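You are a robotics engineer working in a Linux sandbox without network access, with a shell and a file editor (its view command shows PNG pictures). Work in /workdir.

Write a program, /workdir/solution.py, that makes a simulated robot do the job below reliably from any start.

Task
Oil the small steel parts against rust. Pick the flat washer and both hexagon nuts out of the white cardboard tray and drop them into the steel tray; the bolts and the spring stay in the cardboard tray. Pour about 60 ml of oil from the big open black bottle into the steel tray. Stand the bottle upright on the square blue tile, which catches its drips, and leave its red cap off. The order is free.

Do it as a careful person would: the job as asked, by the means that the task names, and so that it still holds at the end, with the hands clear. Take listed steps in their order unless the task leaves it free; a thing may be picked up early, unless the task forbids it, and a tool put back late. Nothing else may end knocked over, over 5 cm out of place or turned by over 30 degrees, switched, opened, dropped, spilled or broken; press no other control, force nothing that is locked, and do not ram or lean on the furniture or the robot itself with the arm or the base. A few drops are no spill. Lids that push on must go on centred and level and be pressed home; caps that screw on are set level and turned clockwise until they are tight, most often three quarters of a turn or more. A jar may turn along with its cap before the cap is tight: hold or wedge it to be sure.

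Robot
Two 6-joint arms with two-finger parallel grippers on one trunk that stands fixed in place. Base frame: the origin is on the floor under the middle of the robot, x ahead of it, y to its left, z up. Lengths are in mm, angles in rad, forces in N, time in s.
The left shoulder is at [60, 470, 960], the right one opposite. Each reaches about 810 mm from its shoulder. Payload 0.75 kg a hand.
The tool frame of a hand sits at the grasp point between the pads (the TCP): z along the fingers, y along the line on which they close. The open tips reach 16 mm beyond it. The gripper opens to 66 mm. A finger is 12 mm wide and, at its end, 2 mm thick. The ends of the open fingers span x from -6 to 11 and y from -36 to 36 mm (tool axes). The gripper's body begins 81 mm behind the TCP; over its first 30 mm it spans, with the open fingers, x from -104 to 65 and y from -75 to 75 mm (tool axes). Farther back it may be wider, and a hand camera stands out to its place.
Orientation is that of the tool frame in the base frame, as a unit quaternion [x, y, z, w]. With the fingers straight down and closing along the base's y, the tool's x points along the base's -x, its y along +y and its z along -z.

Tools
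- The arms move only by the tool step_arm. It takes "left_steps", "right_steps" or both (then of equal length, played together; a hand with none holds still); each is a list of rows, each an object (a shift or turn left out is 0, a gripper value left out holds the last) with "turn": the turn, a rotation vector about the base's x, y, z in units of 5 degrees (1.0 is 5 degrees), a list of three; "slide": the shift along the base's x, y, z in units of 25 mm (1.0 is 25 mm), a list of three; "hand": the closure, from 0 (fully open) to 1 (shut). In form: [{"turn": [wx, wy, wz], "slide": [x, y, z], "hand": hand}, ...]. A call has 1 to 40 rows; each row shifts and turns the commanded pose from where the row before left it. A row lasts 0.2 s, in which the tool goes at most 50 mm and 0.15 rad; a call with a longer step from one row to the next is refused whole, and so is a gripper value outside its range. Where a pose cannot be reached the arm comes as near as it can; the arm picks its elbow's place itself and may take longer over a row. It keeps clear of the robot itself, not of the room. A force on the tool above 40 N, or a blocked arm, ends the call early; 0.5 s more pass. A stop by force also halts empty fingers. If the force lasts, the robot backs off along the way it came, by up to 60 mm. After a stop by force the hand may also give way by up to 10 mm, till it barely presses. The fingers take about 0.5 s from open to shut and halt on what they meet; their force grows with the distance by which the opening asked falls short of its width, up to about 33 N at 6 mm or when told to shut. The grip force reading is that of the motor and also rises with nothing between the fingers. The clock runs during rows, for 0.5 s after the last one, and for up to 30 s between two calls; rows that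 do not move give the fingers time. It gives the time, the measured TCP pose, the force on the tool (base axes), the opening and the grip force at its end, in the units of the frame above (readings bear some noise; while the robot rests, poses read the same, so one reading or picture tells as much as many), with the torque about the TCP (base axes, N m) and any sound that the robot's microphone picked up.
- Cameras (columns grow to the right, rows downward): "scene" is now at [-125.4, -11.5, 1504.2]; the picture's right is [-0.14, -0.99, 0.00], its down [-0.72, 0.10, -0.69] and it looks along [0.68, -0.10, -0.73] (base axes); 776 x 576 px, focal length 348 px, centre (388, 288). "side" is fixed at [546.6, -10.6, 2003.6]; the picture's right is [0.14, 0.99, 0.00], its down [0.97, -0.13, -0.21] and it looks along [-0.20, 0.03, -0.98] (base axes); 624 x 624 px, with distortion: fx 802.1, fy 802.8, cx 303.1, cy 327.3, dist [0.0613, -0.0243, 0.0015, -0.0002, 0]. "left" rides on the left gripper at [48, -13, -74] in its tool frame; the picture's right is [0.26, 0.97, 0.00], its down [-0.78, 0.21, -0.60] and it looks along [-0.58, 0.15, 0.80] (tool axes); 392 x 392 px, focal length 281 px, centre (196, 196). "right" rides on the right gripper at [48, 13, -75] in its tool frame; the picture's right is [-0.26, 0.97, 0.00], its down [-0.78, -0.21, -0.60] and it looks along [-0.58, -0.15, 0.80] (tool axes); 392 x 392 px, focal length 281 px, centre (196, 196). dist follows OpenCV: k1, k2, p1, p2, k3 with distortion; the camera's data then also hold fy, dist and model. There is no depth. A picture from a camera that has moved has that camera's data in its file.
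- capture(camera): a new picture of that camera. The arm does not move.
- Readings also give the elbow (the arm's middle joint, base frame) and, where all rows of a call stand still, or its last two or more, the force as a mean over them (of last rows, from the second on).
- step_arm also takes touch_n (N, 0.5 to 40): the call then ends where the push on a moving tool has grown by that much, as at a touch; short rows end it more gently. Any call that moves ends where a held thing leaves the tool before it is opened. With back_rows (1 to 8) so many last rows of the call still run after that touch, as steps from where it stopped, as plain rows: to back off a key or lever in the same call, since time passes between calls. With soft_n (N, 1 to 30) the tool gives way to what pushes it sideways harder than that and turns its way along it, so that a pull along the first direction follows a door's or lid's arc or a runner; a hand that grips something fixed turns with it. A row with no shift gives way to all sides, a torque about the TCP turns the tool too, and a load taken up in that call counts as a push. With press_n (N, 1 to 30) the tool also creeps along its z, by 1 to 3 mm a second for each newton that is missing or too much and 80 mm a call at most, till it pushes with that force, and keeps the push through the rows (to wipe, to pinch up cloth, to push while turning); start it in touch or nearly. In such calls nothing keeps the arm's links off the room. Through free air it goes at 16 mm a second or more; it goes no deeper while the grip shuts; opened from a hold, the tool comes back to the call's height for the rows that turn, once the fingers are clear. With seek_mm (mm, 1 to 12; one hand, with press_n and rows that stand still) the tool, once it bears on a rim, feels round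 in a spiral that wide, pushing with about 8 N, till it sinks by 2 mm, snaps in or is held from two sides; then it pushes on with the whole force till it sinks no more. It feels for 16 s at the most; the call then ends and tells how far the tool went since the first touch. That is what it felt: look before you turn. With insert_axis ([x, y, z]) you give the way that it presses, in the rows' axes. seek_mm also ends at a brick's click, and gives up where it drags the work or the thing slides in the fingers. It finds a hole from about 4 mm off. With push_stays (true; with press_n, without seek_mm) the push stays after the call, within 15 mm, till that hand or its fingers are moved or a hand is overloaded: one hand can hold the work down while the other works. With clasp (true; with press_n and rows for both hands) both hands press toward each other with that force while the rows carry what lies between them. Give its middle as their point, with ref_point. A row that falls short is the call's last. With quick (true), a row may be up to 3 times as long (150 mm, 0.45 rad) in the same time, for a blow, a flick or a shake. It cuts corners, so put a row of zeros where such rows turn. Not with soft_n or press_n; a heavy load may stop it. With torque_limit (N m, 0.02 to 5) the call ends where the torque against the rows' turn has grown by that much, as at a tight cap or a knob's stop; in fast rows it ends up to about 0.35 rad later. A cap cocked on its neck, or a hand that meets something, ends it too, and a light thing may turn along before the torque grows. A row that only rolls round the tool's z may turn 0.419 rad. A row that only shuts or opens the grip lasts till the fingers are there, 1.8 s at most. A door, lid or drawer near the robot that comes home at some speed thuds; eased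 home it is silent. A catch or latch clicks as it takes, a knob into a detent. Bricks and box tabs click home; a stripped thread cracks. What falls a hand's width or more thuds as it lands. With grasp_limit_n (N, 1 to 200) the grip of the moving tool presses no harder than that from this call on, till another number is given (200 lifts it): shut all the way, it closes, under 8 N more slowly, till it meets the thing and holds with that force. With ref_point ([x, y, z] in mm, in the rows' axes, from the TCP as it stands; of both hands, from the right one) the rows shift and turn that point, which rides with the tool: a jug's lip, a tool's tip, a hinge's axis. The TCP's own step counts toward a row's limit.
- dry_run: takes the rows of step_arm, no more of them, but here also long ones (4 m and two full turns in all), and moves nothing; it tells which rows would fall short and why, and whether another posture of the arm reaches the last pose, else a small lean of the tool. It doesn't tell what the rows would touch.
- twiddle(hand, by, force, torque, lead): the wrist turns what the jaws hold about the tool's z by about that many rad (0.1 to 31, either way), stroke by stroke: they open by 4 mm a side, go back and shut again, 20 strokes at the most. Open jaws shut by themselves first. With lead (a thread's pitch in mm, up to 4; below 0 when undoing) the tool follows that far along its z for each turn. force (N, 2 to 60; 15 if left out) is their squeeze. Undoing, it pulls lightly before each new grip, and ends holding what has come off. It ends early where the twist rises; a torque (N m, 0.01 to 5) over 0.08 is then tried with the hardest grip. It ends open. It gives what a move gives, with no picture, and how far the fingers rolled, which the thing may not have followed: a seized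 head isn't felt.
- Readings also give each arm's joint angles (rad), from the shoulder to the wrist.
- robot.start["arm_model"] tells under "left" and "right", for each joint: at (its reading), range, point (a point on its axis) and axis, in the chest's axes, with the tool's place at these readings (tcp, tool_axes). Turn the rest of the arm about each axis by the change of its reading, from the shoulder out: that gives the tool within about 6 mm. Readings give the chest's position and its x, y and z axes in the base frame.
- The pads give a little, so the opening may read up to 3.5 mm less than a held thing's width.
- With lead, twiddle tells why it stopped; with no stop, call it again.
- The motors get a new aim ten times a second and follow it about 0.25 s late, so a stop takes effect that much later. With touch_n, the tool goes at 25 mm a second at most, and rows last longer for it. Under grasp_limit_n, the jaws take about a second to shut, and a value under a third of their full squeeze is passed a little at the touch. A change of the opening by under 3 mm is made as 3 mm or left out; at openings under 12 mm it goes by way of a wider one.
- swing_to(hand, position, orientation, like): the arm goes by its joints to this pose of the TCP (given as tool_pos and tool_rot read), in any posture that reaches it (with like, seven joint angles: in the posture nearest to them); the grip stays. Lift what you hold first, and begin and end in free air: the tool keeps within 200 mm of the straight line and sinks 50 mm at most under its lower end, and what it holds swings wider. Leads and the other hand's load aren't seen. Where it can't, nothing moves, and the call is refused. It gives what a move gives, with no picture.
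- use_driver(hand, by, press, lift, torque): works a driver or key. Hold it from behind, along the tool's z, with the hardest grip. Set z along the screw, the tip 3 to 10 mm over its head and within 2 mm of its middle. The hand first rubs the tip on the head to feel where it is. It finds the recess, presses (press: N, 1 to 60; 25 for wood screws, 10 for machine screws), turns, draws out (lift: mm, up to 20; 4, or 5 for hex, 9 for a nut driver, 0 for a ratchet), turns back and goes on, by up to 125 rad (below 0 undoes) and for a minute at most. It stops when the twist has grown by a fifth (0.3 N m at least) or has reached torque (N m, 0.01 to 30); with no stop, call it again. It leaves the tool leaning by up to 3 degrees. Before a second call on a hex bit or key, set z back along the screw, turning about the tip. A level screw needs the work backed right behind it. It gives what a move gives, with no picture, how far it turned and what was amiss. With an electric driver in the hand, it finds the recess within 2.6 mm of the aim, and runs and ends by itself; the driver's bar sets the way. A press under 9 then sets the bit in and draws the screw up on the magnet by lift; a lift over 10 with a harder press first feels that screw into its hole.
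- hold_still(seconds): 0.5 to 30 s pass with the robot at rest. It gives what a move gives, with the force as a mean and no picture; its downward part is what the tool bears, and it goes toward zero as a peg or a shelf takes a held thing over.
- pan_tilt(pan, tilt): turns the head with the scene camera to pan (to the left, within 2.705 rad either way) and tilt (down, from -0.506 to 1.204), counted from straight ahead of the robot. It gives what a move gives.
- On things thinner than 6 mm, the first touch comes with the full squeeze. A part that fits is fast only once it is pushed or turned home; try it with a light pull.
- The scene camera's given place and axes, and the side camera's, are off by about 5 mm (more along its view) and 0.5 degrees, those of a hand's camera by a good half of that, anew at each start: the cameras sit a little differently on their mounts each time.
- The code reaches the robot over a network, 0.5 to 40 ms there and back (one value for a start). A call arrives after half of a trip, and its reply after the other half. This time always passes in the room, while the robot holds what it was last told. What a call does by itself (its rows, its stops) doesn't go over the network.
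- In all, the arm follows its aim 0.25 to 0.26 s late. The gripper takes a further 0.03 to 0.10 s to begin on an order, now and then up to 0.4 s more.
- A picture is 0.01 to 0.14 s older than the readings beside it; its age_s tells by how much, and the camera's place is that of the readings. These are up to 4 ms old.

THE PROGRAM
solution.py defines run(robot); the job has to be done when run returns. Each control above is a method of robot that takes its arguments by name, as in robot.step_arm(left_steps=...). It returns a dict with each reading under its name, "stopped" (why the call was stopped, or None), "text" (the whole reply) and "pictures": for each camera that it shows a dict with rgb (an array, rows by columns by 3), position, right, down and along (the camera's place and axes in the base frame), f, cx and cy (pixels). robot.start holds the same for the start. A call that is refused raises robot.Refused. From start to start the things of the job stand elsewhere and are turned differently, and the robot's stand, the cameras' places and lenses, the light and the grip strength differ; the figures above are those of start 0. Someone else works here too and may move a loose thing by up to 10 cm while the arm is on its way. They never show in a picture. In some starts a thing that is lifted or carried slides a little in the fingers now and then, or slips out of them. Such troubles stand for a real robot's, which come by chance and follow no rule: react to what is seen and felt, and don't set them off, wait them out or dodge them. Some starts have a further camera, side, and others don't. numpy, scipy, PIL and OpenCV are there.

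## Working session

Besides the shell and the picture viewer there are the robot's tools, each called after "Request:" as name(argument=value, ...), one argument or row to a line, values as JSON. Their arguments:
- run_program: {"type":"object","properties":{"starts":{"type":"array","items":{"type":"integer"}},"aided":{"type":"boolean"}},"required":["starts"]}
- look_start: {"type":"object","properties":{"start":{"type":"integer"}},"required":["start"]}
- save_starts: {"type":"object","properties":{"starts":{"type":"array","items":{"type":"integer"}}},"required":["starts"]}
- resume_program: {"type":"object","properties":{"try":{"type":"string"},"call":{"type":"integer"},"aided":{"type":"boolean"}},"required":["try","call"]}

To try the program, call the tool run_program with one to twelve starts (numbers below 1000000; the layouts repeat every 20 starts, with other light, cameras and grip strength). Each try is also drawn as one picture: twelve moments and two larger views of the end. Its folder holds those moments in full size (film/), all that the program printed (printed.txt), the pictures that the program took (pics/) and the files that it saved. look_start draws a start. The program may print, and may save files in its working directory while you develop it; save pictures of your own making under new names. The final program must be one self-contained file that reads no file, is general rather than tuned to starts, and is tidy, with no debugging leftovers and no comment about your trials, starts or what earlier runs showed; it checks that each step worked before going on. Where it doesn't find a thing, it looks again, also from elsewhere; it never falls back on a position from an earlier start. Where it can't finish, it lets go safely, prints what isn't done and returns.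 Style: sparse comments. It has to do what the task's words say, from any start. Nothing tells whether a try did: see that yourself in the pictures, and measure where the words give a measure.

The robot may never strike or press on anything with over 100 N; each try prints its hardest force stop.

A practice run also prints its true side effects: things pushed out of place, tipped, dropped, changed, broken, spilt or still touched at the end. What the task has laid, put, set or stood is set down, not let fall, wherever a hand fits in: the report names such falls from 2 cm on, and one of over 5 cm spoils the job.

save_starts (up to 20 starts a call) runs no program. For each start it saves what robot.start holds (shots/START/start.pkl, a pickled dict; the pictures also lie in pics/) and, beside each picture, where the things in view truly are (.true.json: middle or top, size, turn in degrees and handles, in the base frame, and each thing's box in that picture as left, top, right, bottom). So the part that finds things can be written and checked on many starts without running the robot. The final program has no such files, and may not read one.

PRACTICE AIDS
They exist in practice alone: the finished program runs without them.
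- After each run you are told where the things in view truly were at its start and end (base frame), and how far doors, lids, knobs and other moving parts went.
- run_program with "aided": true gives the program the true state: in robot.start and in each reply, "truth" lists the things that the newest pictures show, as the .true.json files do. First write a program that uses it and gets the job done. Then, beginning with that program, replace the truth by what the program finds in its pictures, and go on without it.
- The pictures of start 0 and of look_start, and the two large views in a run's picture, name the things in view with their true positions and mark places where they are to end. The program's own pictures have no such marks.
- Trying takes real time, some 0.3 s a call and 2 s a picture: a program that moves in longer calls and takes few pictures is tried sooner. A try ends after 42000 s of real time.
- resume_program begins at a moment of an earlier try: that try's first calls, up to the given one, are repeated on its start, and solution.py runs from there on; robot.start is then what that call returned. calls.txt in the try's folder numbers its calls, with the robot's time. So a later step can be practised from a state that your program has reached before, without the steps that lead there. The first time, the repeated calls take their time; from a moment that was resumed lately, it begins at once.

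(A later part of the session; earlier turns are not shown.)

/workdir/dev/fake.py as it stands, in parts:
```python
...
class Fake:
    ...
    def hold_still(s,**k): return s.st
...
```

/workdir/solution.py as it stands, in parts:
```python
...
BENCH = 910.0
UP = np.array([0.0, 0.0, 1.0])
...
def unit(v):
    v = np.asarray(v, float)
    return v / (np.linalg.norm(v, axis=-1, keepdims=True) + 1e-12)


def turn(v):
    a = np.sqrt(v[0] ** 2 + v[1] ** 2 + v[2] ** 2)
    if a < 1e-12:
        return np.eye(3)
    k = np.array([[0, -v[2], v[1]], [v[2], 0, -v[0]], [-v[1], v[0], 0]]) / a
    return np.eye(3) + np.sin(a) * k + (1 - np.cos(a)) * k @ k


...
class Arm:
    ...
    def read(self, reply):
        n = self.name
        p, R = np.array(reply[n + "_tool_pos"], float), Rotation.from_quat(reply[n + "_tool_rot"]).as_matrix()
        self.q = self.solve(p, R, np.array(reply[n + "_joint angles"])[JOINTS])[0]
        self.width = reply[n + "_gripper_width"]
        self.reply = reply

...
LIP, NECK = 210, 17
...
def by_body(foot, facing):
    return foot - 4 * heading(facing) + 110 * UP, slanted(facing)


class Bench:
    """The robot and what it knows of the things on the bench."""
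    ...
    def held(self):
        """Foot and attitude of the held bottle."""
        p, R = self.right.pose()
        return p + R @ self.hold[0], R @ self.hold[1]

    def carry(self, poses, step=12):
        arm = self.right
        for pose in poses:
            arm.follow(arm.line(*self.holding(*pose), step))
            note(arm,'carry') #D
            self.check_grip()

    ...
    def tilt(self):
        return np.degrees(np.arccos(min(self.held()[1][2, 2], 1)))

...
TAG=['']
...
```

```bash
cd /workdir && grep -n '#D$' src/*.py | cut -c1-220; cat dev/mk.sh; cat dev/e12.py; for f in src/*.py; do echo $f; tail -c 60 $f | od -c | tail -3; done
```

```text
src/b_arm.py:128:            note(self,'STOP') #D
src/b_arm.py:171:                note(self,f'd{distance}') #D
src/f_job.py:79:            say('met', met.max(1).round(2).tolist()) #D
src/f_job.py:115:        say('moved?',thing.name,round(here,3),round(there,3),(near-old)[:2],np.degrees(wrap(near-old,thing.period))[2].round(1),(thing.place-old)[:2]) #D
src/f_job.py:153:        say('pinch',part.name,at,round(cost,2),np.degrees(np.arctan2(R[1,0],R[0,0])).round(),R[:,2]*100,round(opening,1)) #D
src/f_job.py:160:        note(arm,'hover') #D
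src/f_job.py:162:        say('seen',[s-at for s in seen]) #D
src/f_job.py:177:                note(arm,'grip');self.shot(arm) #D
src/f_job.py:182:        note(arm,'lifted');self.shot(arm) #D
src/f_job.py:194:        note(arm,'drop');self.shot(arm) #D
src/f_job.py:209:            say([(round(h[0],2),h[3].name,h[1]) for h in found]) #D
src/f_job.py:220:            say('in steel',[p.name for p in there],strangers) #D
src/f_job.py:247:            where(self,'sighted') #D
src/f_job.py:270:            note(arm,'pre') #D
src/f_job.py:277:                self.shot(arm) #D
src/f_job.py:282:                        note(arm,'flare') #D
src/f_job.py:286:                note(arm,'grip');self.shot(arm) #D
src/f_job.py:319:            note(arm,'carry') #D
src/f_job.py:334:        say('slid',round(way,1),before[1].T@(foot-before[0]),np.degrees(rotvec(before[1].T@attitude)),round(contrast,3));inhand(self,foot,attitude) #D
src/f_job.py:436:            say('tilt',round(tilt,2),round(np.degrees(np.arccos(self.held()[1][2,2])),2),arm.reply['clock'],round(self.poured,1),round(rate,2),round(gauge.amount,1)) #D
src/f_job.py:446:                where(self,'held') #D
src/f_job.py:464:                where(self,'tipped');TAG[0]='pour' #D
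src/f_job.py:478:            TAG[0]='after';self.shot(self.left);TAG[0]='back' #D
src/f_job.py:516:                say('TROUBLE',reason) #D
src/f_job.py:526:        TAG[0]={'w':'parts','p':'bottle','b':'end'}[name[0]] #D
#!/bin/bash
cd /workdir; cat src/[a-f]_*.py dev/dbg.py "$@" > solution.py; python3 -m pyflakes solution.py 2>/dev/null | head; python3 -c "import ast;ast.parse(open('solution.py').read())"
# wraps the real run(): logs; DUMP = starts whose rest is dumped on the bench; RIM = put a nut under the rim first
def dump_rest(b):
    def pose(t):
        foot,att=b.tipped(t);return foot+[-35,-150,70],att
    b.carry([(b.tipped(60)[0]+[-60,-50,70],b.tipped(60)[1]),pose(60),pose(85),pose(100),pose(115),pose(128)])
    b.robot.hold_still(seconds=30);b.robot.hold_still(seconds=15)
    b.carry([pose(100),pose(60),pose(40)])
def under_rim(b):
    l=b.left;b.hover()
    f=b.parts_in_card((0,0,0));score,at,yaw,part,view=min([h for h in f if h[3] is NUT],key=lambda h:h[1][1])
    if not b.pinch(at,yaw,part,clutter(view,b.card,[(at,part)]),True): return
    R=l.pose()[1];to=at+[30,-6,0]
    l.follow(l.line(to-R@TIP+60*UP,R));l.follow(l.line(to-R@TIP+5*UP,R,5),rest=1);l.grip(26);l.follow(l.line(to-R@TIP+120*UP,R,10))
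    R=frame(-UP,heading(np.pi))@turn([0,-0.68,0]);p=to+[-14,0,6.5]-R@TIP
    l.follow(l.line(p-100*R[:,2],R),hand=8);l.follow(l.line(p+30*UP-[5,0,0],R,10))
    for z in(22,14,8,3,0): l.creep(p+z*UP,R)
    for x in np.arange(3,RIM,3): l.creep(p+[x,0,0],R)
    l.follow(l.line(l.pose()[0]-110*R[:,2],R,10))
_run=run
def run(robot):
    B=[];init,back,mp,sv=Bench.__init__,Bench.put_back,Bench.move_parts,Bench.survey
    def i2(b,r): init(b,r);B.append(b)
    def b2(b):
        if DUMP: dump_rest(b)
        back(b)
    def m2(b):
        if RIM: under_rim(b)
        Bench.move_parts=mp;mp(b)
    def s2(b): sv(b);report(b);where(b,'start')
    Bench.__init__,Bench.put_back,Bench.move_parts,Bench.survey=i2,b2,m2,s2
    if ONLY_PARTS: Bench.pour=Bench.onto_tile=lambda b:None
    try: _run(robot)
    finally: dump(B[0])
src/a_head.py
0000040       2   )       %       p   e   r   i   o   d       -       p
0000060   e   r   i   o   d       /       2  \n  \n  \n
0000074
src/b_arm.py
0000040   g   "   ]   ]   ,       f   l   o   a   t   )   )   .   a   s
0000060   _   m   a   t   r   i   x   (   )  \n  \n  \n
0000074
src/c_see.py
0000040   t   h   e   r   s   ,       u   n   k   n   o   w   n   s   ,
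0000060       (   5   ,       3   ,       2   )   )  \n
0000074
src/d_parts.py
0000040   n   d   ,       k   e   y   =   l   a   m   b   d   a       w
0000060   a   y   :       w   a   y   [   0   ]   )  \n
0000074
src/e_oil.py
0000040   g   e       -       b   e   f   o   r   e   )       <       9
0000060       e   l   s   e       0   .   0  \n  \n  \n
0000074
src/f_job.py
0000040   o   n   }   )   "   )  \n                   b   e   n   c   h
0000060   .   w   i   t   h   d   r   a   w   (   )  \n
0000074
```

```bash
cd /workdir && printf '\n\n' >> src/c_see.py && printf '\n\n' >> src/d_parts.py && cat > dev/clean.sh <<'EOF'
#!/bin/bash
cd /workdir; cat src/[a-f]_*.py | grep -v '#D$' > solution.py; python3 -c "import ast;ast.parse(open('solution.py').read())"; grep -nE '\b(say|note|where|inhand)\(|TAG' solution.py | grep -v np.where
EOF
chmod +x dev/clean.sh; dev/clean.sh; wc solution.py; cat dev/fake2.py
```

```text
 1317  8071 63863 solution.py
# crash check with perception stubbed out
import sys,os
exec(open('/workdir/dev/fake.py').read().split("if __name__")[0])
ld={};exec(open('/workdir/dev/load.py').read(),ld)
os.chdir('/tmp')
for s in map(int,sys.argv[1].split(',')):
    g={};exec(open('/workdir/solution.py').read(),g);B=g['Bench']
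    def survey(b):
        for a in(b.left,b.right): b.park(a)
        b.tile.place[:]=ld['true'](s,'wall tile');b.bottle.place[:]=ld['true'](s,'motor oil')
        b.card.place[:]=np.array([330,80,1.68])+ld['OFF'](s);b.steel.place[:]=np.array([490,80,0])+ld['OFF'](s)
    B.survey=survey;B.slid=lambda *a:0;B.moved=lambda *a:False;g['search']=lambda *a:0;g['where']=lambda *a:0
    EL=[];fol=g['Arm'].follow
    def ff(a,path,*x,**k):
        EL.append((round(float(min(q[2] for q in path)),2),a.name[0],sys._getframe(1).f_code.co_name,sys._getframe(2).f_code.co_name,sys._getframe(3).f_code.co_name));return fol(a,path,*x,**k)
    g['Arm'].follow=ff
    def pic(b,aside):
        k=len([e for e in EL if e[2]=='drop'])//3
        for al in(-45,45): at=b.card.at+al*g['heading'](b.card.place[2]%np.pi);v=b.look(at+[-35,0,240],at+[-10,0,0])
        return [(1,np.array(p)+ld['OFF'](s),-1.48,part,v) for p,part in(((297,51,914),g['NUT']),((313,159,914),g['NUT']),((320,129,914),g['WASHER']))][k:]
    B.parts_in_card=pic;g['clutter']=lambda *a:(lambda p:np.full(len(p),9.));g['Part'].fits=lambda *a:True
    g['spot']=lambda part,v,tray,half,floor,least=.5:[] if least<.4 else [(1,np.array(p)+ld['OFF'](s),0) for p in((297,51,914),(313,159,914),(320,129,914))]
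    grip=g['Arm'].grip
    def fg(a,o,**k):
        grip(a,o,**k)
        if o==0:
            z=a.pose()[0][2];w=34 if z>1080 else 55 if z>980 else 17
            a.width=a.robot.st[a.name+'_gripper_width']=w
        return a.width
    g['Arm'].grip=fg
    r=Fake(s,g['Arm']);g['run'](r);Q=np.array([t[2] for t in r.trace if t[1]=='right']);print(s,r.n,'calls',round(r.st['clock']),'min elbow',Q[:,2].min().round(2),'min q6',Q[:,4].min().round(2),end=' ');print(sorted(set(e for e in EL if e[0]<1.0))[:9]);sys.stdout.flush();os.system('grep TROUBLE /tmp/out.txt')
```

Request:
run_program(
  starts=[100,110,113,115,117,118],
)

```text
start 100: the program ran to its end; ended at 471 s after 368 calls; force stops 0; side effects: none; picture: runs/023_start100/film.png
truly, at the start (base frame, mm): M10 washer middle [370.0, 179.0, 915.0], turned -83.0 degrees; steel parts tray middle [540.0, 130.0, 973.0], turned 180.0 degrees; M10 nut middle [347.0, 101.0, 918.0], turned -85.0 degrees; M10 nut middle [363.0, 209.0, 918.0], turned -86.0 degrees; motor oil bottle middle [543.0, -85.0, 1021.0], turned -148.0 degrees; wall tile middle [367.0, -124.0, 914.0], turned 12.0 degrees; front catch of the bit case middle [417.0, 388.0, 1166.0], turned to -0.0 degrees (shut 0.0, open 80.0); M8 x 40 bolt middle [337.0, 193.0, 921.0], turned -80.0 degrees; M8 x 40 bolt middle [345.0, 139.0, 921.0], turned -80.0 degrees; 30 mm spring middle [369.0, 143.0, 921.0], turned -88.0 degrees; cardboard parts tray middle [380.0, 130.0, 930.0], turned -84.0 degrees; bit case lid middle [500.0, 359.0, 1033.0], turned to -0.0 degrees (shut 0.0, open 88.0); M6 x 20 bolt middle [349.0, 70.0, 920.0], turned -81.0 degrees; M8 x 30 bolt middle [503.0, 179.0, 962.0], turned 177.0 degrees; lid middle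 [450.0, 310.0, 921.0], turned -180.0 degrees; rear catch of the bit case middle [583.0, 388.0, 1166.0], turned to -0.0 degrees (shut 0.0, open 80.0)
truly, at the end (base frame, mm): M10 washer middle [488.0, 137.0, 955.0], turned -80.0 degrees; steel parts tray middle [537.0, 130.0, 972.0], turned 180.0 degrees; M10 nut middle [449.0, 161.0, 958.0], turned -82.0 degrees; M10 nut middle [453.0, 138.0, 958.0], turned -99.0 degrees; motor oil bottle middle [366.0, -123.0, 1029.0], turned -145.0 degrees; wall tile middle [367.0, -124.0, 914.0], turned 12.0 degrees; front catch of the bit case middle [417.0, 388.0, 1166.0], turned to -0.0 degrees (shut 0.0, open 80.0); bit case lid middle [500.0, 359.0, 1033.0], turned to -0.0 degrees (shut 0.0, open 88.0); bit case middle [500.0, 424.0, 1052.0], turned -90.0 degrees; M8 x 40 bolt middle [337.0, 192.0, 921.0], turned -80.0 degrees; rear catch of the bit case middle [583.0, 388.0, 1166.0], turned to -0.0 degrees (shut 0.0, open 80.0); M8 x 40 bolt middle [344.0, 140.0, 921.0], turned -82.0 degrees; lid middle [450.0, 310.0, 921.0], turned -180.0 degrees; 30 mm spring middle [369.0, 134.0, 921.0], turned -88.0 degrees; cardboard parts tray middle [380.0, 129.0, 930.0], turned -84.0 degrees
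truly, parts that move: front catch of the bit case turns from 0 (shut) to 80 (open) degrees: -0 at the start, -0 to -0 on the way, -0 at the end; bit case lid turns from 0 (shut) to 88 (open) degrees: -0 at the start, -0 to -0 on the way, -0 at the end; rear catch of the bit case turns from 0 (shut) to 80 (open) degrees: -0 at the start, -0 to -0 on the way, -0 at the end; far bench drawer slides from 0 (shut) to 416 (open) mm: 0 at the start, 0 to 0 on the way, 0 at the end; stickered bench drawer slides from 0 (shut) to 416 (open) mm: 0 at the start, 0 to 0 on the way, 0 at the end

start 110: the program ran to its end; ended at 472 s after 366 calls; force stops 0; side effects: none; picture: runs/023_start110/film.png
truly, at the start (base frame, mm): M10 washer middle [320.0, 129.0, 915.0], turned -83.0 degrees; steel parts tray middle [490.0, 80.0, 973.0], turned 180.0 degrees; M10 nut middle [297.0, 51.0, 918.0], turned -85.0 degrees; M10 nut middle [313.0, 159.0, 918.0], turned -86.0 degrees; motor oil bottle middle [492.0, -115.0, 1021.0], turned -74.0 degrees; wall tile middle [319.0, -251.0, 914.0], turned 179.0 degrees; front catch of the bit case middle [367.0, 338.0, 1166.0], turned to -0.0 degrees (shut 0.0, open 80.0); M8 x 40 bolt middle [287.0, 143.0, 921.0], turned -80.0 degrees; M8 x 40 bolt middle [295.0, 89.0, 921.0], turned -80.0 degrees; 30 mm spring middle [319.0, 93.0, 921.0], turned -88.0 degrees; cardboard parts tray middle [330.0, 80.0, 930.0], turned -84.0 degrees; bit case lid middle [450.0, 309.0, 1033.0], turned to -0.0 degrees (shut 0.0, open 88.0); M6 x 20 bolt middle [299.0, 20.0, 920.0], turned -81.0 degrees; planter trough middle [548.0, -470.0, 985.0], turned -90.0 degrees; M8 x 30 bolt middle [453.0, 129.0, 962.0], turned 177.0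 degrees; lid middle [400.0, 260.0, 921.0], turned -180.0 degrees
truly, at the end (base frame, mm): M10 washer middle [439.0, 88.0, 955.0], turned -74.0 degrees; steel parts tray middle [486.0, 80.0, 972.0], turned 180.0 degrees; M10 nut middle [401.0, 114.0, 958.0], turned -81.0 degrees; M10 nut middle [405.0, 82.0, 958.0], turned -105.0 degrees; motor oil bottle middle [315.0, -247.0, 1029.0], turned -153.0 degrees; wall tile middle [319.0, -251.0, 914.0], turned 179.0 degrees; front catch of the bit case middle [367.0, 338.0, 1166.0], turned to -0.0 degrees (shut 0.0, open 80.0); bit case middle [450.0, 374.0, 1052.0], turned -90.0 degrees; bit case lid middle [450.0, 309.0, 1033.0], turned to -0.0 degrees (shut 0.0, open 88.0); rear catch of the bit case middle [533.0, 338.0, 1166.0], turned to -0.0 degrees (shut 0.0, open 80.0); lid middle [400.0, 260.0, 921.0], turned -180.0 degrees; M8 x 40 bolt middle [287.0, 141.0, 921.0], turned -80.0 degrees; planter trough middle [548.0, -470.0, 985.0], turned -90.0 degrees; M8 x 40 bolt middle [295.0, 91.0, 921.0], turned -82.0 degrees; 30 mm spring middle [320.0, 84.0, 921.0], turned -86.0 degrees; M8 x 30 bolt middle [450.0, 129.0, 961.0], turned 177.0 degrees
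truly, parts that move: front catch of the bit case turns from 0 (shut) to 80 (open) degrees: -0 at the start, -0 to -0 on the way, -0 at the end; bit case lid turns from 0 (shut) to 88 (open) degrees: -0 at the start, -0 to -0 on the way, -0 at the end; rear catch of the bit case turns from 0 (shut) to 80 (open) degrees: -0 at the start, -0 to -0 on the way, -0 at the end; far bench drawer slides from 0 (shut) to 416 (open) mm: 0 at the start, 0 to 0 on the way, 0 at the end; stickered bench drawer slides from 0 (shut) to 416 (open) mm: 0 at the start, 0 to 0 on the way, 0 at the end

start 113: the program ran to its end; ended at 484 s after 362 calls; force stops 0; side effects: none; picture: runs/023_start113/film.png
truly, at the start (base frame, mm): M10 washer middle [320.0, 129.0, 915.0], turned -83.0 degrees; steel parts tray middle [490.0, 80.0, 973.0], turned 180.0 degrees; M10 nut middle [297.0, 51.0, 918.0], turned -85.0 degrees; M10 nut middle [313.0, 159.0, 918.0], turned -86.0 degrees; motor oil bottle middle [577.0, -185.0, 1021.0], turned -32.0 degrees; wall tile middle [321.0, -158.0, 914.0], turned 51.0 degrees; front catch of the bit case middle [367.0, 338.0, 1166.0], turned to -0.0 degrees (shut 0.0, open 80.0); bit case middle [450.0, 374.0, 1052.0], turned -90.0 degrees; oil filter middle [350.0, 590.0, 945.0], turned -180.0 degrees; bit case lid middle [450.0, 309.0, 1033.0], turned to -0.0 degrees (shut 0.0, open 88.0); rear catch of the bit case middle [533.0, 338.0, 1166.0], turned to -0.0 degrees (shut 0.0, open 80.0); planter trough middle [548.0, -470.0, 985.0], turned -90.0 degrees; threadlock bottle middle [350.0, 700.0, 945.0], turned -180.0 degrees; lid middle [400.0, 260.0, 921.0], turned -180.0 degrees; brake pad middle [470.0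, 647.0, 915.0], turned -180.0 degrees; M8 x 40 bolt middle [287.0, 143.0, 921.0], turned -80.0 degrees
truly, at the end (base frame, mm): M10 washer middle [442.0, 90.0, 955.0], turned -74.0 degrees; steel parts tray middle [487.0, 80.0, 972.0], turned 180.0 degrees; M10 nut middle [402.0, 112.0, 958.0], turned -87.0 degrees; M10 nut middle [404.0, 79.0, 958.0], turned -105.0 degrees; motor oil bottle middle [320.0, -155.0, 1029.0], turned 35.0 degrees; wall tile middle [321.0, -158.0, 914.0], turned 51.0 degrees; front catch of the bit case middle [367.0, 338.0, 1166.0], turned to -0.0 degrees (shut 0.0, open 80.0); bit case middle [450.0, 374.0, 1052.0], turned -90.0 degrees; bit case lid middle [450.0, 309.0, 1033.0], turned to -0.0 degrees (shut 0.0, open 88.0); rear catch of the bit case middle [533.0, 338.0, 1166.0], turned to -0.0 degrees (shut 0.0, open 80.0); lid middle [400.0, 260.0, 921.0], turned -180.0 degrees; M8 x 40 bolt middle [287.0, 141.0, 921.0], turned -79.0 degrees; planter trough middle [548.0, -470.0, 985.0], turned -90.0 degrees; M8 x 40 bolt middle [296.0, 88.0, 921.0], turned -81.0 degrees; oil filter middle [350.0, 590.0, 945.0], turned -180.0 degrees; 30 mm spring middle [321.0, 83.0, 921.0], turned -86.0 degrees
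truly, parts that move: front catch of the bit case turns from 0 (shut) to 80 (open) degrees: -0 at the start, -0 to -0 on the way, -0 at the end; bit case lid turns from 0 (shut) to 88 (open) degrees: -0 at the start, -0 to -0 on the way, -0 at the end; rear catch of the bit case turns from 0 (shut) to 80 (open) degrees: -0 at the start, -0 to -0 on the way, -0 at the end; far bench drawer slides from 0 (shut) to 416 (open) mm: 0 at the start, 0 to 0 on the way, 0 at the end; stickered bench drawer slides from 0 (shut) to 416 (open) mm: 0 at the start, 0 to 0 on the way, 0 at the end

start 115: the program ran to its end; ended at 465 s after 368 calls; force stops 0; side effects: none; picture: runs/023_start115/film.png
truly, at the start (base frame, mm): M10 washer middle [320.0, 129.0, 915.0], turned -83.0 degrees; steel parts tray middle [490.0, 80.0, 973.0], turned 180.0 degrees; M10 nut middle [297.0, 51.0, 918.0], turned -85.0 degrees; M10 nut middle [313.0, 159.0, 918.0], turned -86.0 degrees; motor oil bottle middle [482.0, -209.0, 1021.0], turned 1.0 degrees; wall tile middle [330.0, -130.0, 914.0], turned -180.0 degrees; front catch of the bit case middle [367.0, 338.0, 1166.0], turned to -0.0 degrees (shut 0.0, open 80.0); M8 x 40 bolt middle [287.0, 143.0, 921.0], turned -80.0 degrees; M8 x 40 bolt middle [295.0, 89.0, 921.0], turned -80.0 degrees; 30 mm spring middle [319.0, 93.0, 921.0], turned -88.0 degrees; cardboard parts tray middle [330.0, 80.0, 930.0], turned -84.0 degrees; M6 x 20 bolt middle [299.0, 20.0, 920.0], turned -81.0 degrees; bit case lid middle [450.0, 309.0, 1033.0], turned to -0.0 degrees (shut 0.0, open 88.0); planter trough middle [548.0, -470.0, 985.0], turned -90.0 degrees; M8 x 30 bolt middle [453.0, 129.0, 962.0], turned 177.0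 degrees; lid middle [400.0, 260.0, 921.0], turned -180.0 degrees
truly, at the end (base frame, mm): M10 washer middle [444.0, 89.0, 955.0], turned -74.0 degrees; steel parts tray middle [487.0, 80.0, 972.0], turned 180.0 degrees; M10 nut middle [395.0, 109.0, 958.0], turned -90.0 degrees; M10 nut middle [406.0, 82.0, 958.0], turned -91.0 degrees; motor oil bottle middle [329.0, -128.0, 1029.0], turned 39.0 degrees; wall tile middle [330.0, -130.0, 914.0], turned 180.0 degrees; front catch of the bit case middle [367.0, 338.0, 1166.0], turned to -0.0 degrees (shut 0.0, open 80.0); bit case lid middle [450.0, 309.0, 1033.0], turned to -0.0 degrees (shut 0.0, open 88.0); bit case middle [450.0, 374.0, 1052.0], turned -90.0 degrees; rear catch of the bit case middle [533.0, 338.0, 1166.0], turned to -0.0 degrees (shut 0.0, open 80.0); M8 x 40 bolt middle [288.0, 141.0, 921.0], turned -80.0 degrees; lid middle [400.0, 260.0, 921.0], turned -180.0 degrees; planter trough middle [548.0, -470.0, 985.0], turned -90.0 degrees; M8 x 40 bolt middle [297.0, 92.0, 921.0], turned -82.0 degrees; 30 mm spring middle [322.0, 82.0, 921.0], turned -86.0 degrees; oil filter middle [350.0, 590.0, 945.0], turned -180.0 degrees
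truly, parts that move: front catch of the bit case turns from 0 (shut) to 80 (open) degrees: -0 at the start, -0 to -0 on the way, -0 at the end; bit case lid turns from 0 (shut) to 88 (open) degrees: -0 at the start, -0 to -0 on the way, -0 at the end; rear catch of the bit case turns from 0 (shut) to 80 (open) degrees: -0 at the start, -0 to -0 on the way, -0 at the end; far bench drawer slides from 0 (shut) to 416 (open) mm: 0 at the start, 0 to 0 on the way, 0 at the end; stickered bench drawer slides from 0 (shut) to 416 (open) mm: 0 at the start, 0 to 0 on the way, 0 at the end

start 117: the program ran to its end; ended at 542 s after 422 calls; force stops 0; side effects: none; picture: runs/023_start117/film.png
truly, at the start (base frame, mm): M10 washer middle [320.0, 129.0, 915.0], turned -83.0 degrees; steel parts tray middle [490.0, 80.0, 973.0], turned 180.0 degrees; M10 nut middle [297.0, 51.0, 918.0], turned -85.0 degrees; M10 nut middle [313.0, 159.0, 918.0], turned -86.0 degrees; motor oil bottle middle [505.0, -162.0, 1021.0], turned -98.0 degrees; wall tile middle [346.0, -199.0, 914.0], turned 96.0 degrees; front catch of the bit case middle [367.0, 338.0, 1166.0], turned to -0.0 degrees (shut 0.0, open 80.0); M8 x 40 bolt middle [287.0, 143.0, 921.0], turned -80.0 degrees; M8 x 40 bolt middle [295.0, 89.0, 921.0], turned -80.0 degrees; 30 mm spring middle [319.0, 93.0, 921.0], turned -88.0 degrees; cardboard parts tray middle [330.0, 80.0, 930.0], turned -84.0 degrees; M6 x 20 bolt middle [299.0, 20.0, 920.0], turned -81.0 degrees; M8 x 30 bolt middle [453.0, 129.0, 962.0], turned 177.0 degrees; bit case lid middle [450.0, 309.0, 1033.0], turned to -0.0 degrees (shut 0.0, open 88.0); planter trough middle [548.0, -470.0, 985.0], turned -90.0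 degrees; lid middle [400.0, 260.0, 921.0], turned -180.0 degrees
truly, at the end (base frame, mm): M10 washer middle [444.0, 85.0, 955.0], turned -75.0 degrees; steel parts tray middle [487.0, 80.0, 972.0], turned 180.0 degrees; M10 nut middle [398.0, 107.0, 958.0], turned -89.0 degrees; M10 nut middle [405.0, 77.0, 958.0], turned -95.0 degrees; motor oil bottle middle [342.0, -195.0, 1030.0], turned -151.0 degrees; wall tile middle [346.0, -199.0, 914.0], turned 96.0 degrees; front catch of the bit case middle [367.0, 338.0, 1166.0], turned to -0.0 degrees (shut 0.0, open 80.0); bit case middle [450.0, 374.0, 1052.0], turned -90.0 degrees; bit case lid middle [450.0, 309.0, 1033.0], turned to -0.0 degrees (shut 0.0, open 88.0); rear catch of the bit case middle [533.0, 338.0, 1166.0], turned to -0.0 degrees (shut 0.0, open 80.0); lid middle [400.0, 260.0, 921.0], turned -180.0 degrees; M8 x 40 bolt middle [287.0, 141.0, 921.0], turned -79.0 degrees; planter trough middle [548.0, -470.0, 985.0], turned -90.0 degrees; M8 x 40 bolt middle [296.0, 90.0, 921.0], turned -81.0 degrees; oil filter middle [350.0, 590.0, 945.0], turned -180.0 degrees; 30 mm spring middle [320.0, 81.0, 921.0], turned -87.0 degrees
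truly, parts that move: front catch of the bit case turns from 0 (shut) to 80 (open) degrees: -0 at the start, -0 to -0 on the way, -0 at the end; bit case lid turns from 0 (shut) to 88 (open) degrees: -0 at the start, -0 to -0 on the way, -0 at the end; rear catch of the bit case turns from 0 (shut) to 80 (open) degrees: -0 at the start, -0 to -0 on the way, -0 at the end; far bench drawer slides from 0 (shut) to 416 (open) mm: 0 at the start, 0 to 0 on the way, 0 at the end; stickered bench drawer slides from 0 (shut) to 416 (open) mm: 0 at the start, 0 to 0 on the way, 0 at the end

start 118: the program ran to its end; ended at 477 s after 369 calls; force stops 0; side effects: none; picture: runs/023_start118/film.png
truly, at the start (base frame, mm): M10 washer middle [320.0, 129.0, 915.0], turned -83.0 degrees; steel parts tray middle [490.0, 80.0, 973.0], turned 180.0 degrees; M10 nut middle [297.0, 51.0, 918.0], turned -85.0 degrees; M10 nut middle [313.0, 159.0, 918.0], turned -86.0 degrees; motor oil bottle middle [522.0, -114.0, 1021.0], turned -109.0 degrees; wall tile middle [319.0, -151.0, 914.0], turned 174.0 degrees; front catch of the bit case middle [367.0, 338.0, 1166.0], turned to -0.0 degrees (shut 0.0, open 80.0); bit case lid middle [450.0, 309.0, 1033.0], turned to -0.0 degrees (shut 0.0, open 88.0); M8 x 40 bolt middle [287.0, 143.0, 921.0], turned -80.0 degrees; rear catch of the bit case middle [533.0, 338.0, 1166.0], turned to -0.0 degrees (shut 0.0, open 80.0); M8 x 30 bolt middle [453.0, 129.0, 962.0], turned 177.0 degrees; M8 x 40 bolt middle [295.0, 89.0, 921.0], turned -80.0 degrees; 30 mm spring middle [319.0, 93.0, 921.0], turned -88.0 degrees; bit case middle [450.0, 374.0, 1052.0], turned -90.0 degrees; cardboard parts tray middle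 [330.0, 80.0, 930.0], turned -84.0 degrees; lid middle [400.0, 260.0, 921.0], turned -180.0 degrees
truly, at the end (base frame, mm): M10 washer middle [441.0, 90.0, 955.0], turned -76.0 degrees; steel parts tray middle [487.0, 79.0, 972.0], turned -180.0 degrees; M10 nut middle [405.0, 82.0, 958.0], turned -83.0 degrees; M10 nut middle [398.0, 112.0, 958.0], turned -89.0 degrees; motor oil bottle middle [316.0, -150.0, 1029.0], turned -143.0 degrees; wall tile middle [319.0, -151.0, 914.0], turned 174.0 degrees; front catch of the bit case middle [367.0, 338.0, 1166.0], turned to -0.0 degrees (shut 0.0, open 80.0); bit case lid middle [450.0, 309.0, 1033.0], turned to -0.0 degrees (shut 0.0, open 88.0); bit case middle [450.0, 374.0, 1052.0], turned -90.0 degrees; rear catch of the bit case middle [533.0, 338.0, 1166.0], turned to -0.0 degrees (shut 0.0, open 80.0); M8 x 40 bolt middle [288.0, 140.0, 921.0], turned -79.0 degrees; lid middle [400.0, 260.0, 921.0], turned -180.0 degrees; planter trough middle [548.0, -470.0, 985.0], turned -90.0 degrees; M8 x 40 bolt middle [296.0, 86.0, 921.0], turned -80.0 degrees; 30 mm spring middle [320.0, 84.0, 921.0], turned -87.0 degrees; cardboard parts tray middle [331.0, 77.0, 930.0], turned -84.0 degrees
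truly, parts that move: front catch of the bit case turns from 0 (shut) to 80 (open) degrees: -0 at the start, -0 to -0 on the way, -0 at the end; bit case lid turns from 0 (shut) to 88 (open) degrees: -0 at the start, -0 to -0 on the way, -0 at the end; rear catch of the bit case turns from 0 (shut) to 80 (open) degrees: -0 at the start, -0 to -0 on the way, -0 at the end; far bench drawer slides from 0 (shut) to 416 (open) mm: 0 at the start, 0 to 0 on the way, 0 at the end; stickered bench drawer slides from 0 (shut) to 416 (open) mm: 0 at the start, 0 to 0 on the way, 0 at the end
```

View /workdir/runs/023_start100/film.png

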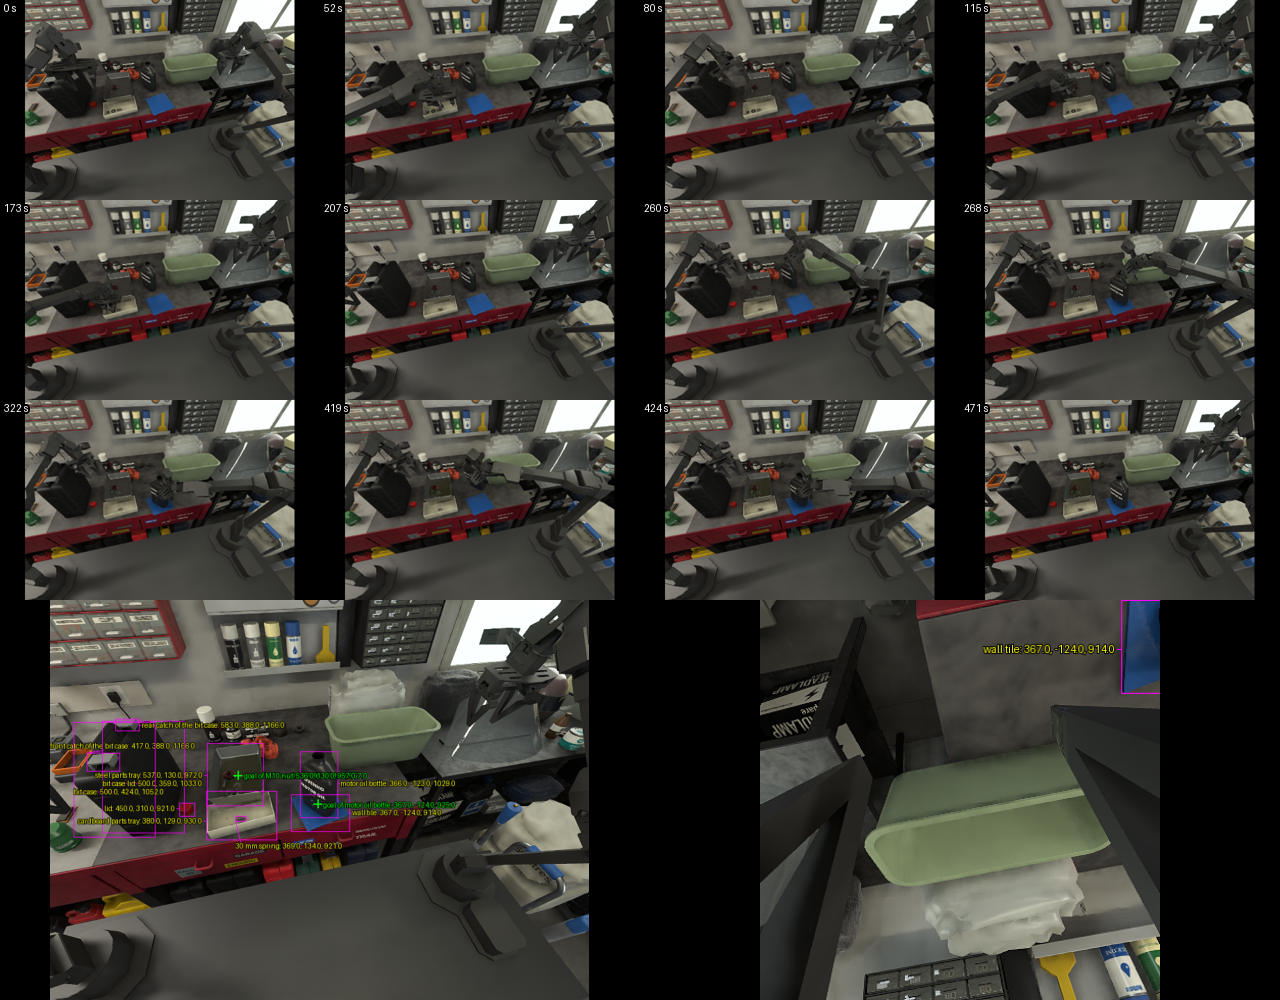

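```bash
cd /workdir; cp solution.py dev/solution_v1.py; for d in runs/023_*; do echo $d $(cat $d/printed.txt | wc -c) $(ls $d/pics | wc -l); done; ls runs/023_start100 runs/023_start100/film; ls runs/023_start100/pics | tr '\n' ' ' | cut -c1-1500; echo; tail -75 runs/023_start100/calls.txt | cut -c1-110 | head -30
```

```text
runs/023_start100 0 252
runs/023_start110 0 256
runs/023_start113 0 248
runs/023_start115 0 250
runs/023_start117 0 278
runs/023_start118 0 258
runs/023_start100:
calls.txt
film
film.png
pics
printed.txt
solution.py

runs/023_start100/film:
00_0s.png
01_52s.png
02_80s.png
03_115s.png
04_173s.png
05_207s.png
06_260s.png
07_268s.png
08_322s.png
09_419s.png
10_424s.png
11_471s.png
000_left.json 000_left.png 000_right.json 000_right.png 000_scene.json 000_scene.png 000_side.json 000_side.png 003_scene.json 003_scene.png 006_right.json 006_right.png 008_right.json 008_right.png 011_right.json 011_right.png 014_right.json 014_right.png 016_right.json 016_right.png 020_left.json 020_left.png 023_left.json 023_left.png 025_left.json 025_left.png 028_left.json 028_left.png 030_left.json 030_left.png 033_scene.json 033_scene.png 036_left.json 036_left.png 038_left.json 038_left.png 040_left.json 040_left.png 043_left.json 043_left.png 047_left.json 047_left.png 073_left.json 073_left.png 075_left.json 075_left.png 079_left.json 079_left.png 100_left.json 100_left.png 102_left.json 102_left.png 106_left.json 106_left.png 135_left.json 135_left.png 137_left.json 137_left.png 139_left.json 139_left.png 141_left.json 141_left.png 145_scene.json 145_scene.png 147_left.json 147_left.png 149_left.json 149_left.png 152_right.json 152_right.png 154_right.json 154_right.png 155_scene.json 155_scene.png 157_scene.json 157_scene.png 159_scene.json 159_scene.png 160_right.json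 160_right.png 162_scene.json 162_scene.png 163_right.json 163_right.png 175_scene.json 175_scene.png 176_right.json 176_right.png 178_scene.json 178_scene.png 179_right.json 179_right.png 181_scene.json 181_scene.png 182_right.json 182_right.png 184_scene.json 184_scene.png 185_right.json 185_right.png 187_scene.json 187_scene.png 188_right.json 188_right.png 205_right.json 205_right.png 207_right.j

294 387.1 s capture
295 388.0 s step_arm
296 388.0 s capture
297 388.9 s step_arm
298 388.9 s capture
299 389.9 s step_arm
300 389.9 s capture
301 390.8 s step_arm
302 390.9 s capture
303 391.8 s step_arm
304 391.8 s capture
305 392.7 s step_arm
306 392.7 s capture
307 393.7 s step_arm
308 393.7 s capture
309 394.6 s step_arm
310 394.6 s capture
311 395.6 s step_arm
312 395.6 s capture
313 396.5 s step_arm
314 396.5 s capture
315 397.5 s step_arm
316 397.5 s capture
317 398.4 s step_arm
318 398.4 s capture
319 399.4 s step_arm
320 399.4 s capture
321 400.3 s step_arm
322 400.3 s capture
323 401.2 s step_arm
```

```bash
cd /workdir && cat > dev/y1.py <<'EOF'
# montage of dry / mid / last pouring frames of clean runs
import sys,glob,os,numpy as np,cv2
rows=[]
for d in sys.argv[1:]:
    fs=sorted(glob.glob(d+'/pics/*_left.png'));n=[int(os.path.basename(f).split('_')[0]) for f in fs]
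    best=[];cur=[]
    for f,k in zip(fs,n):
        cur=cur+[(f,k)] if cur and k-cur[-1][1]==2 else [(f,k)]
        if len(cur)>len(best): best=cur
    sc=sorted(glob.glob(d+'/film/*.png'))[-1]
    ims=[cv2.resize(cv2.imread(best[i][0]),(300,300)) for i in(0,-1)]
    s=cv2.imread(sc);h,w=s.shape[:2];ims.append(cv2.resize(s[h//5:h//5+h//2,w//5:w//5+h//2+40],(300,300)))
    im=np.vstack(ims);cv2.putText(im,d.split('start')[1]+f' n={len(best)}',(4,16),0,.55,(0,255,255),1);rows.append(im)
cv2.imwrite('v/m.png',np.hstack(rows))
EOF
python3 dev/y1.py runs/023_*
```

```text
(no output)
```

View /workdir/v/m.png

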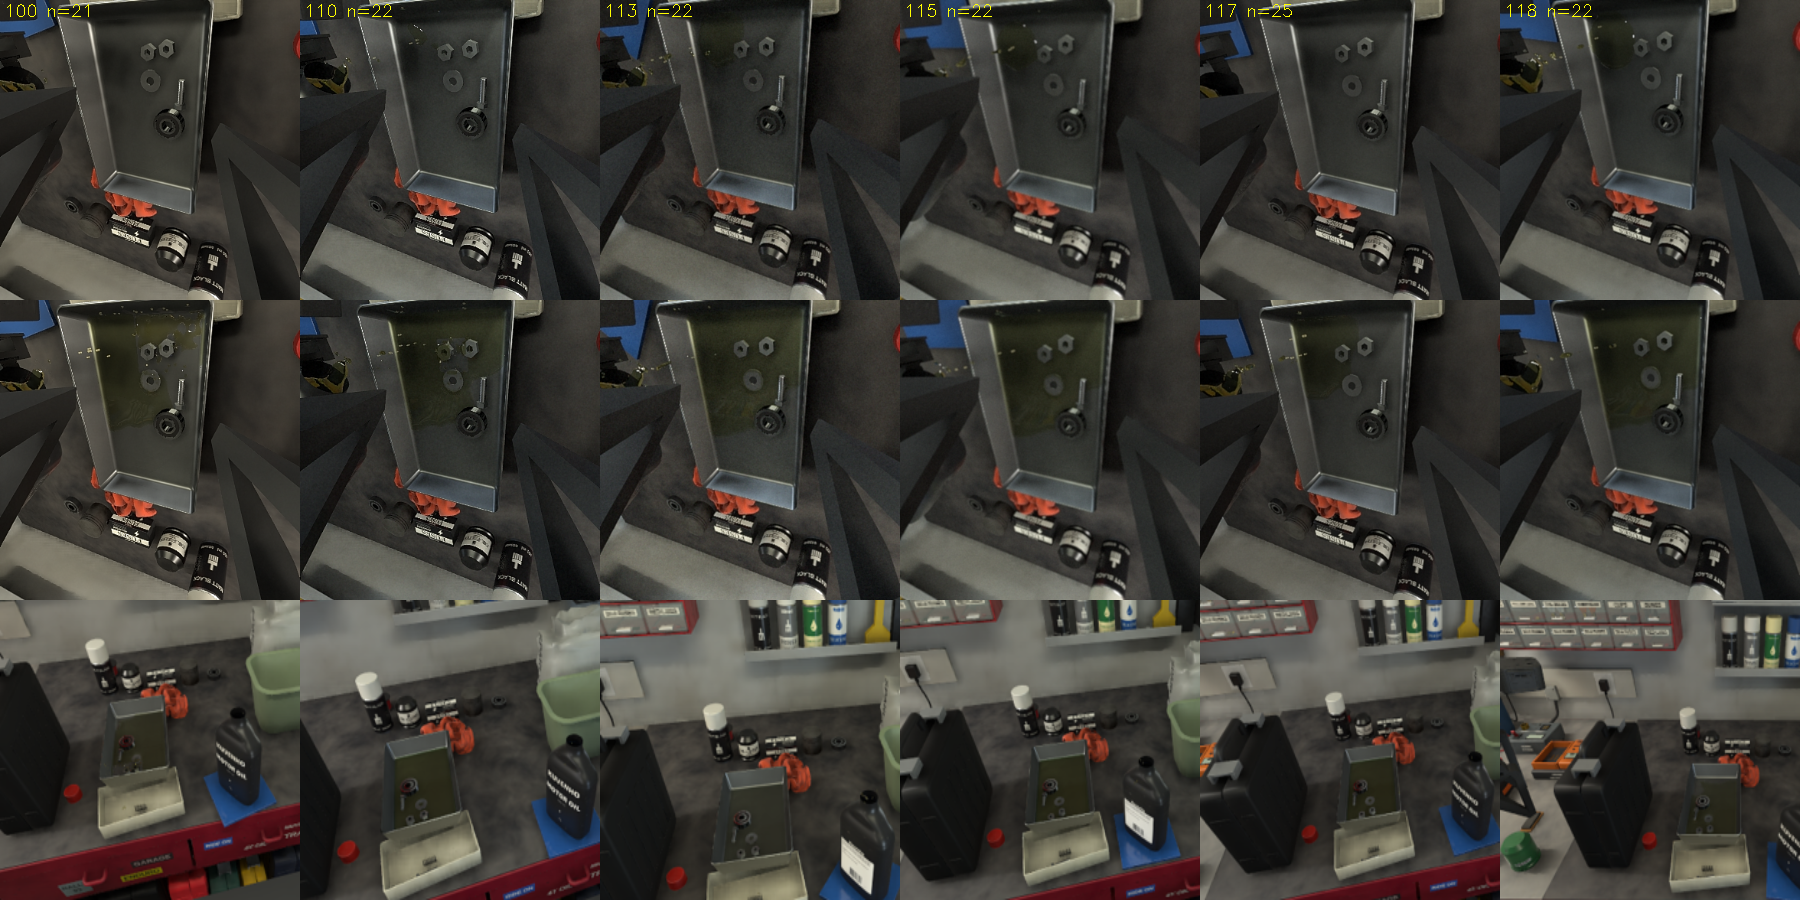

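```bash
cd /workdir && sed -i 's/k-cur\[-1\]\[1\]==2/k-cur[-1][1]<=3/' dev/y1.py && python3 dev/y1.py runs/023_*; awk '{print $4}' runs/023_start117/calls.txt | sort | uniq -c; for d in runs/023_*; do echo $d $(grep hold_still $d/calls.txt) $(ls $d/pics | grep scene.png | tail -5); done
cat > dev/e13.py <<'EOF'
# resumed with the tipped bottle in hand: empties it on the bench; the spill report then tells what it held
import pickle
def run(robot):
    now=robot.start
    class R0:
        start=pickle.loads(START0)
        def __getattr__(s,k): return getattr(robot,k)
    b=Bench(R0());a=b.right;a.read(now);a.aim=a.q+a.bias;a.goal=a.q.copy();a.load=3.
    p,R=by_body(np.zeros(3),0);b.hold=R.T@-p,R.T
    foot,att=b.held();t0=b.tilt();lip=foot+att@[0,NECK,LIP];ax=unit(np.cross(UP,att[:,2]))
    def pose(t,sh=(-35,-150,70)):
        A=turn(np.radians(t-t0)*ax)@att
        return np.r_[lip[:2],max(BENCH+135,lip[2]-2.5*max(t-t0,0))]+sh-A@[0,NECK,LIP],A
    s=min(t0,72)
    b.carry([pose(t0,(0,0,70)),pose(s,(-10,-10,90)),pose(s,(-60,-50,90)),pose(s,(-35,-150,90)),pose(85),pose(100),pose(115),pose(130)],8)
    robot.hold_still(seconds=30);robot.hold_still(seconds=15)
EOF
python3 - <<'EOF'
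import pickle
s=pickle.load(open('/workdir/shots/0/start.pkl','rb'))
s={k:v for k,v in s.items() if k not in('text','truth')}
s['pictures']={c:{k:v for k,v in p.items() if k!='rgb'} for c,p in s['pictures'].items()}
open('/workdir/dev/start0.py','w').write('START0='+repr(pickle.dumps(s,2))+'\n')
EOF
cat dev/solution_v1.py dev/start0.py dev/e13.py > solution.py; wc solution.py
```

```text
    135 capture
      1 hold_still
    286 step_arm
runs/023_start100 332 410.4 s hold_still 230_scene.png 240_scene.png 371_scene.png 373_scene.png 398_scene.png
runs/023_start110 333 419.3 s hold_still 227_scene.png 237_scene.png 372_scene.png 374_scene.png 396_scene.png
runs/023_start113 328 429.9 s hold_still 231_scene.png 241_scene.png 367_scene.png 369_scene.png 392_scene.png
runs/023_start115 332 407.7 s hold_still 234_scene.png 244_scene.png 372_scene.png 374_scene.png 399_scene.png
runs/023_start117 394 493.1 s hold_still 293_scene.png 303_scene.png 435_scene.png 437_scene.png 453_scene.png
runs/023_start118 335 423.1 s hold_still 235_scene.png 245_scene.png 375_scene.png 377_scene.png 400_scene.png
 1334  8128 77956 solution.py
```

View /workdir/v/m.png

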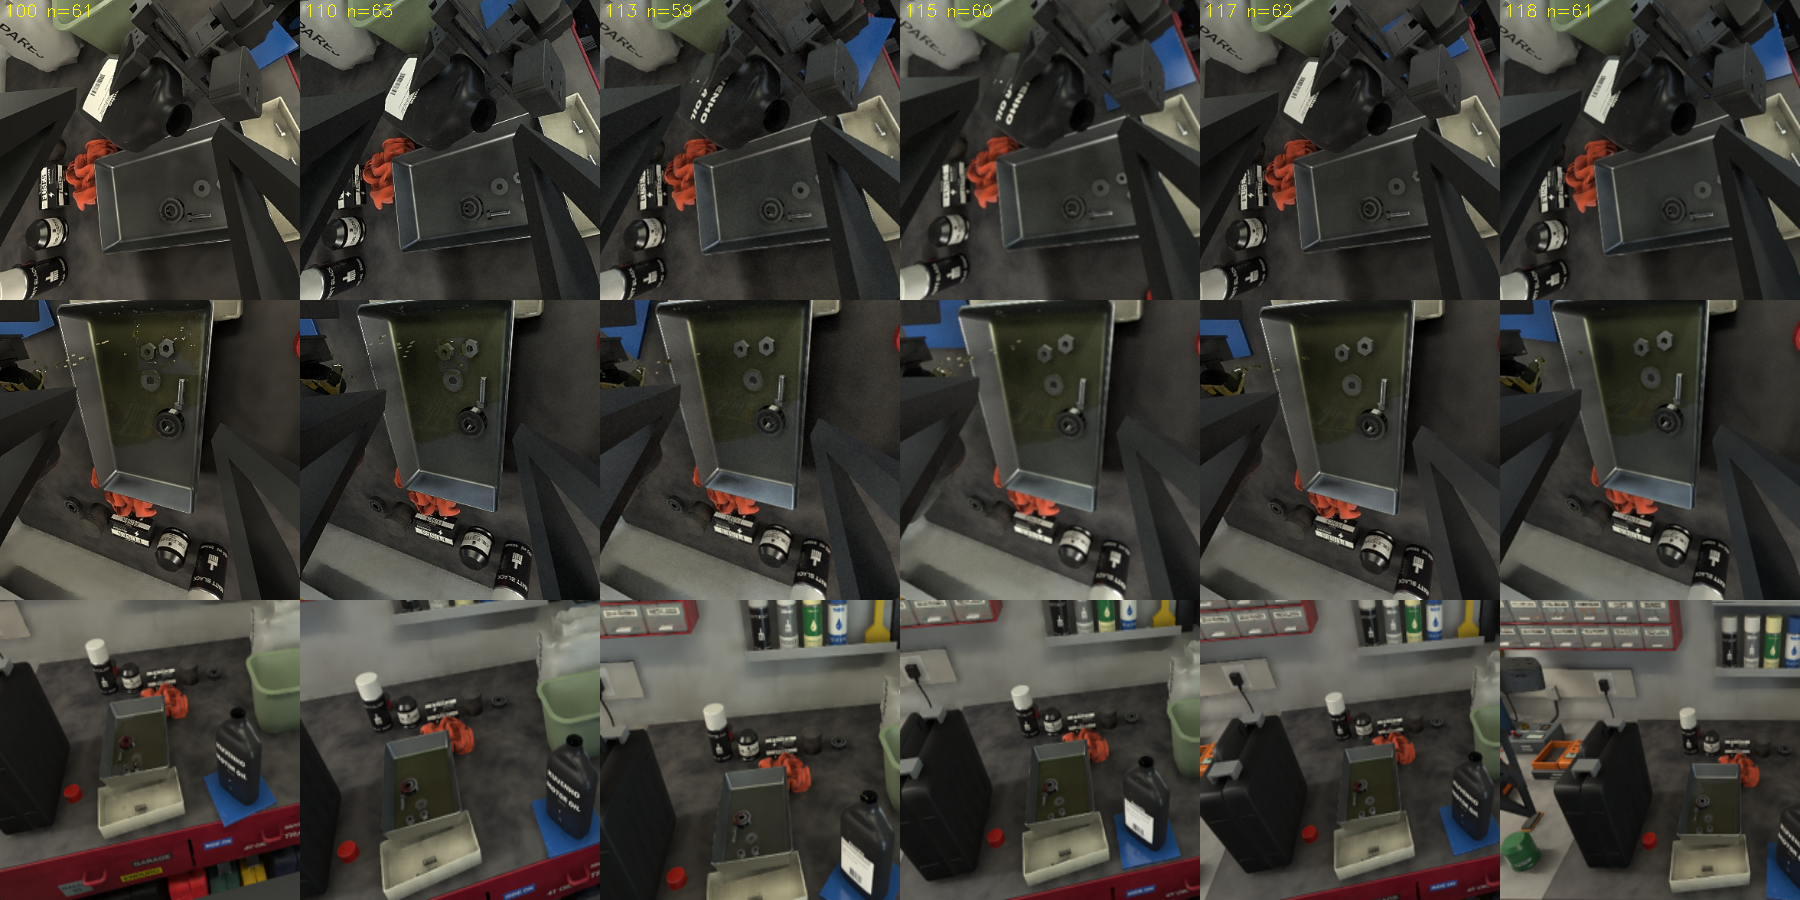

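```bash
cd /workdir && for d in runs/023_*; do n=$(grep hold_still $d/calls.txt | cut -d' ' -f1); echo $d $n $(sed -n "$((n-108)),$((n-105))p" $d/calls.txt); done
```

```text
runs/023_start100 332 224 353.6 s capture 225 354.5 s step_arm 226 354.6 s capture 227 355.5 s step_arm
runs/023_start110 333 225 363.1 s capture 226 364.0 s step_arm 227 364.0 s capture 228 365.0 s step_arm
runs/023_start113 328 220 371.3 s capture 221 372.3 s step_arm 222 372.3 s capture 223 373.3 s step_arm
runs/023_start115 332 224 351.2 s capture 225 352.1 s step_arm 226 352.1 s capture 227 353.1 s step_arm
runs/023_start117 394 286 435.8 s capture 287 436.7 s step_arm 288 436.7 s capture 289 437.7 s step_arm
runs/023_start118 335 227 366.4 s capture 228 367.4 s step_arm 229 367.4 s capture 230 368.3 s step_arm
```

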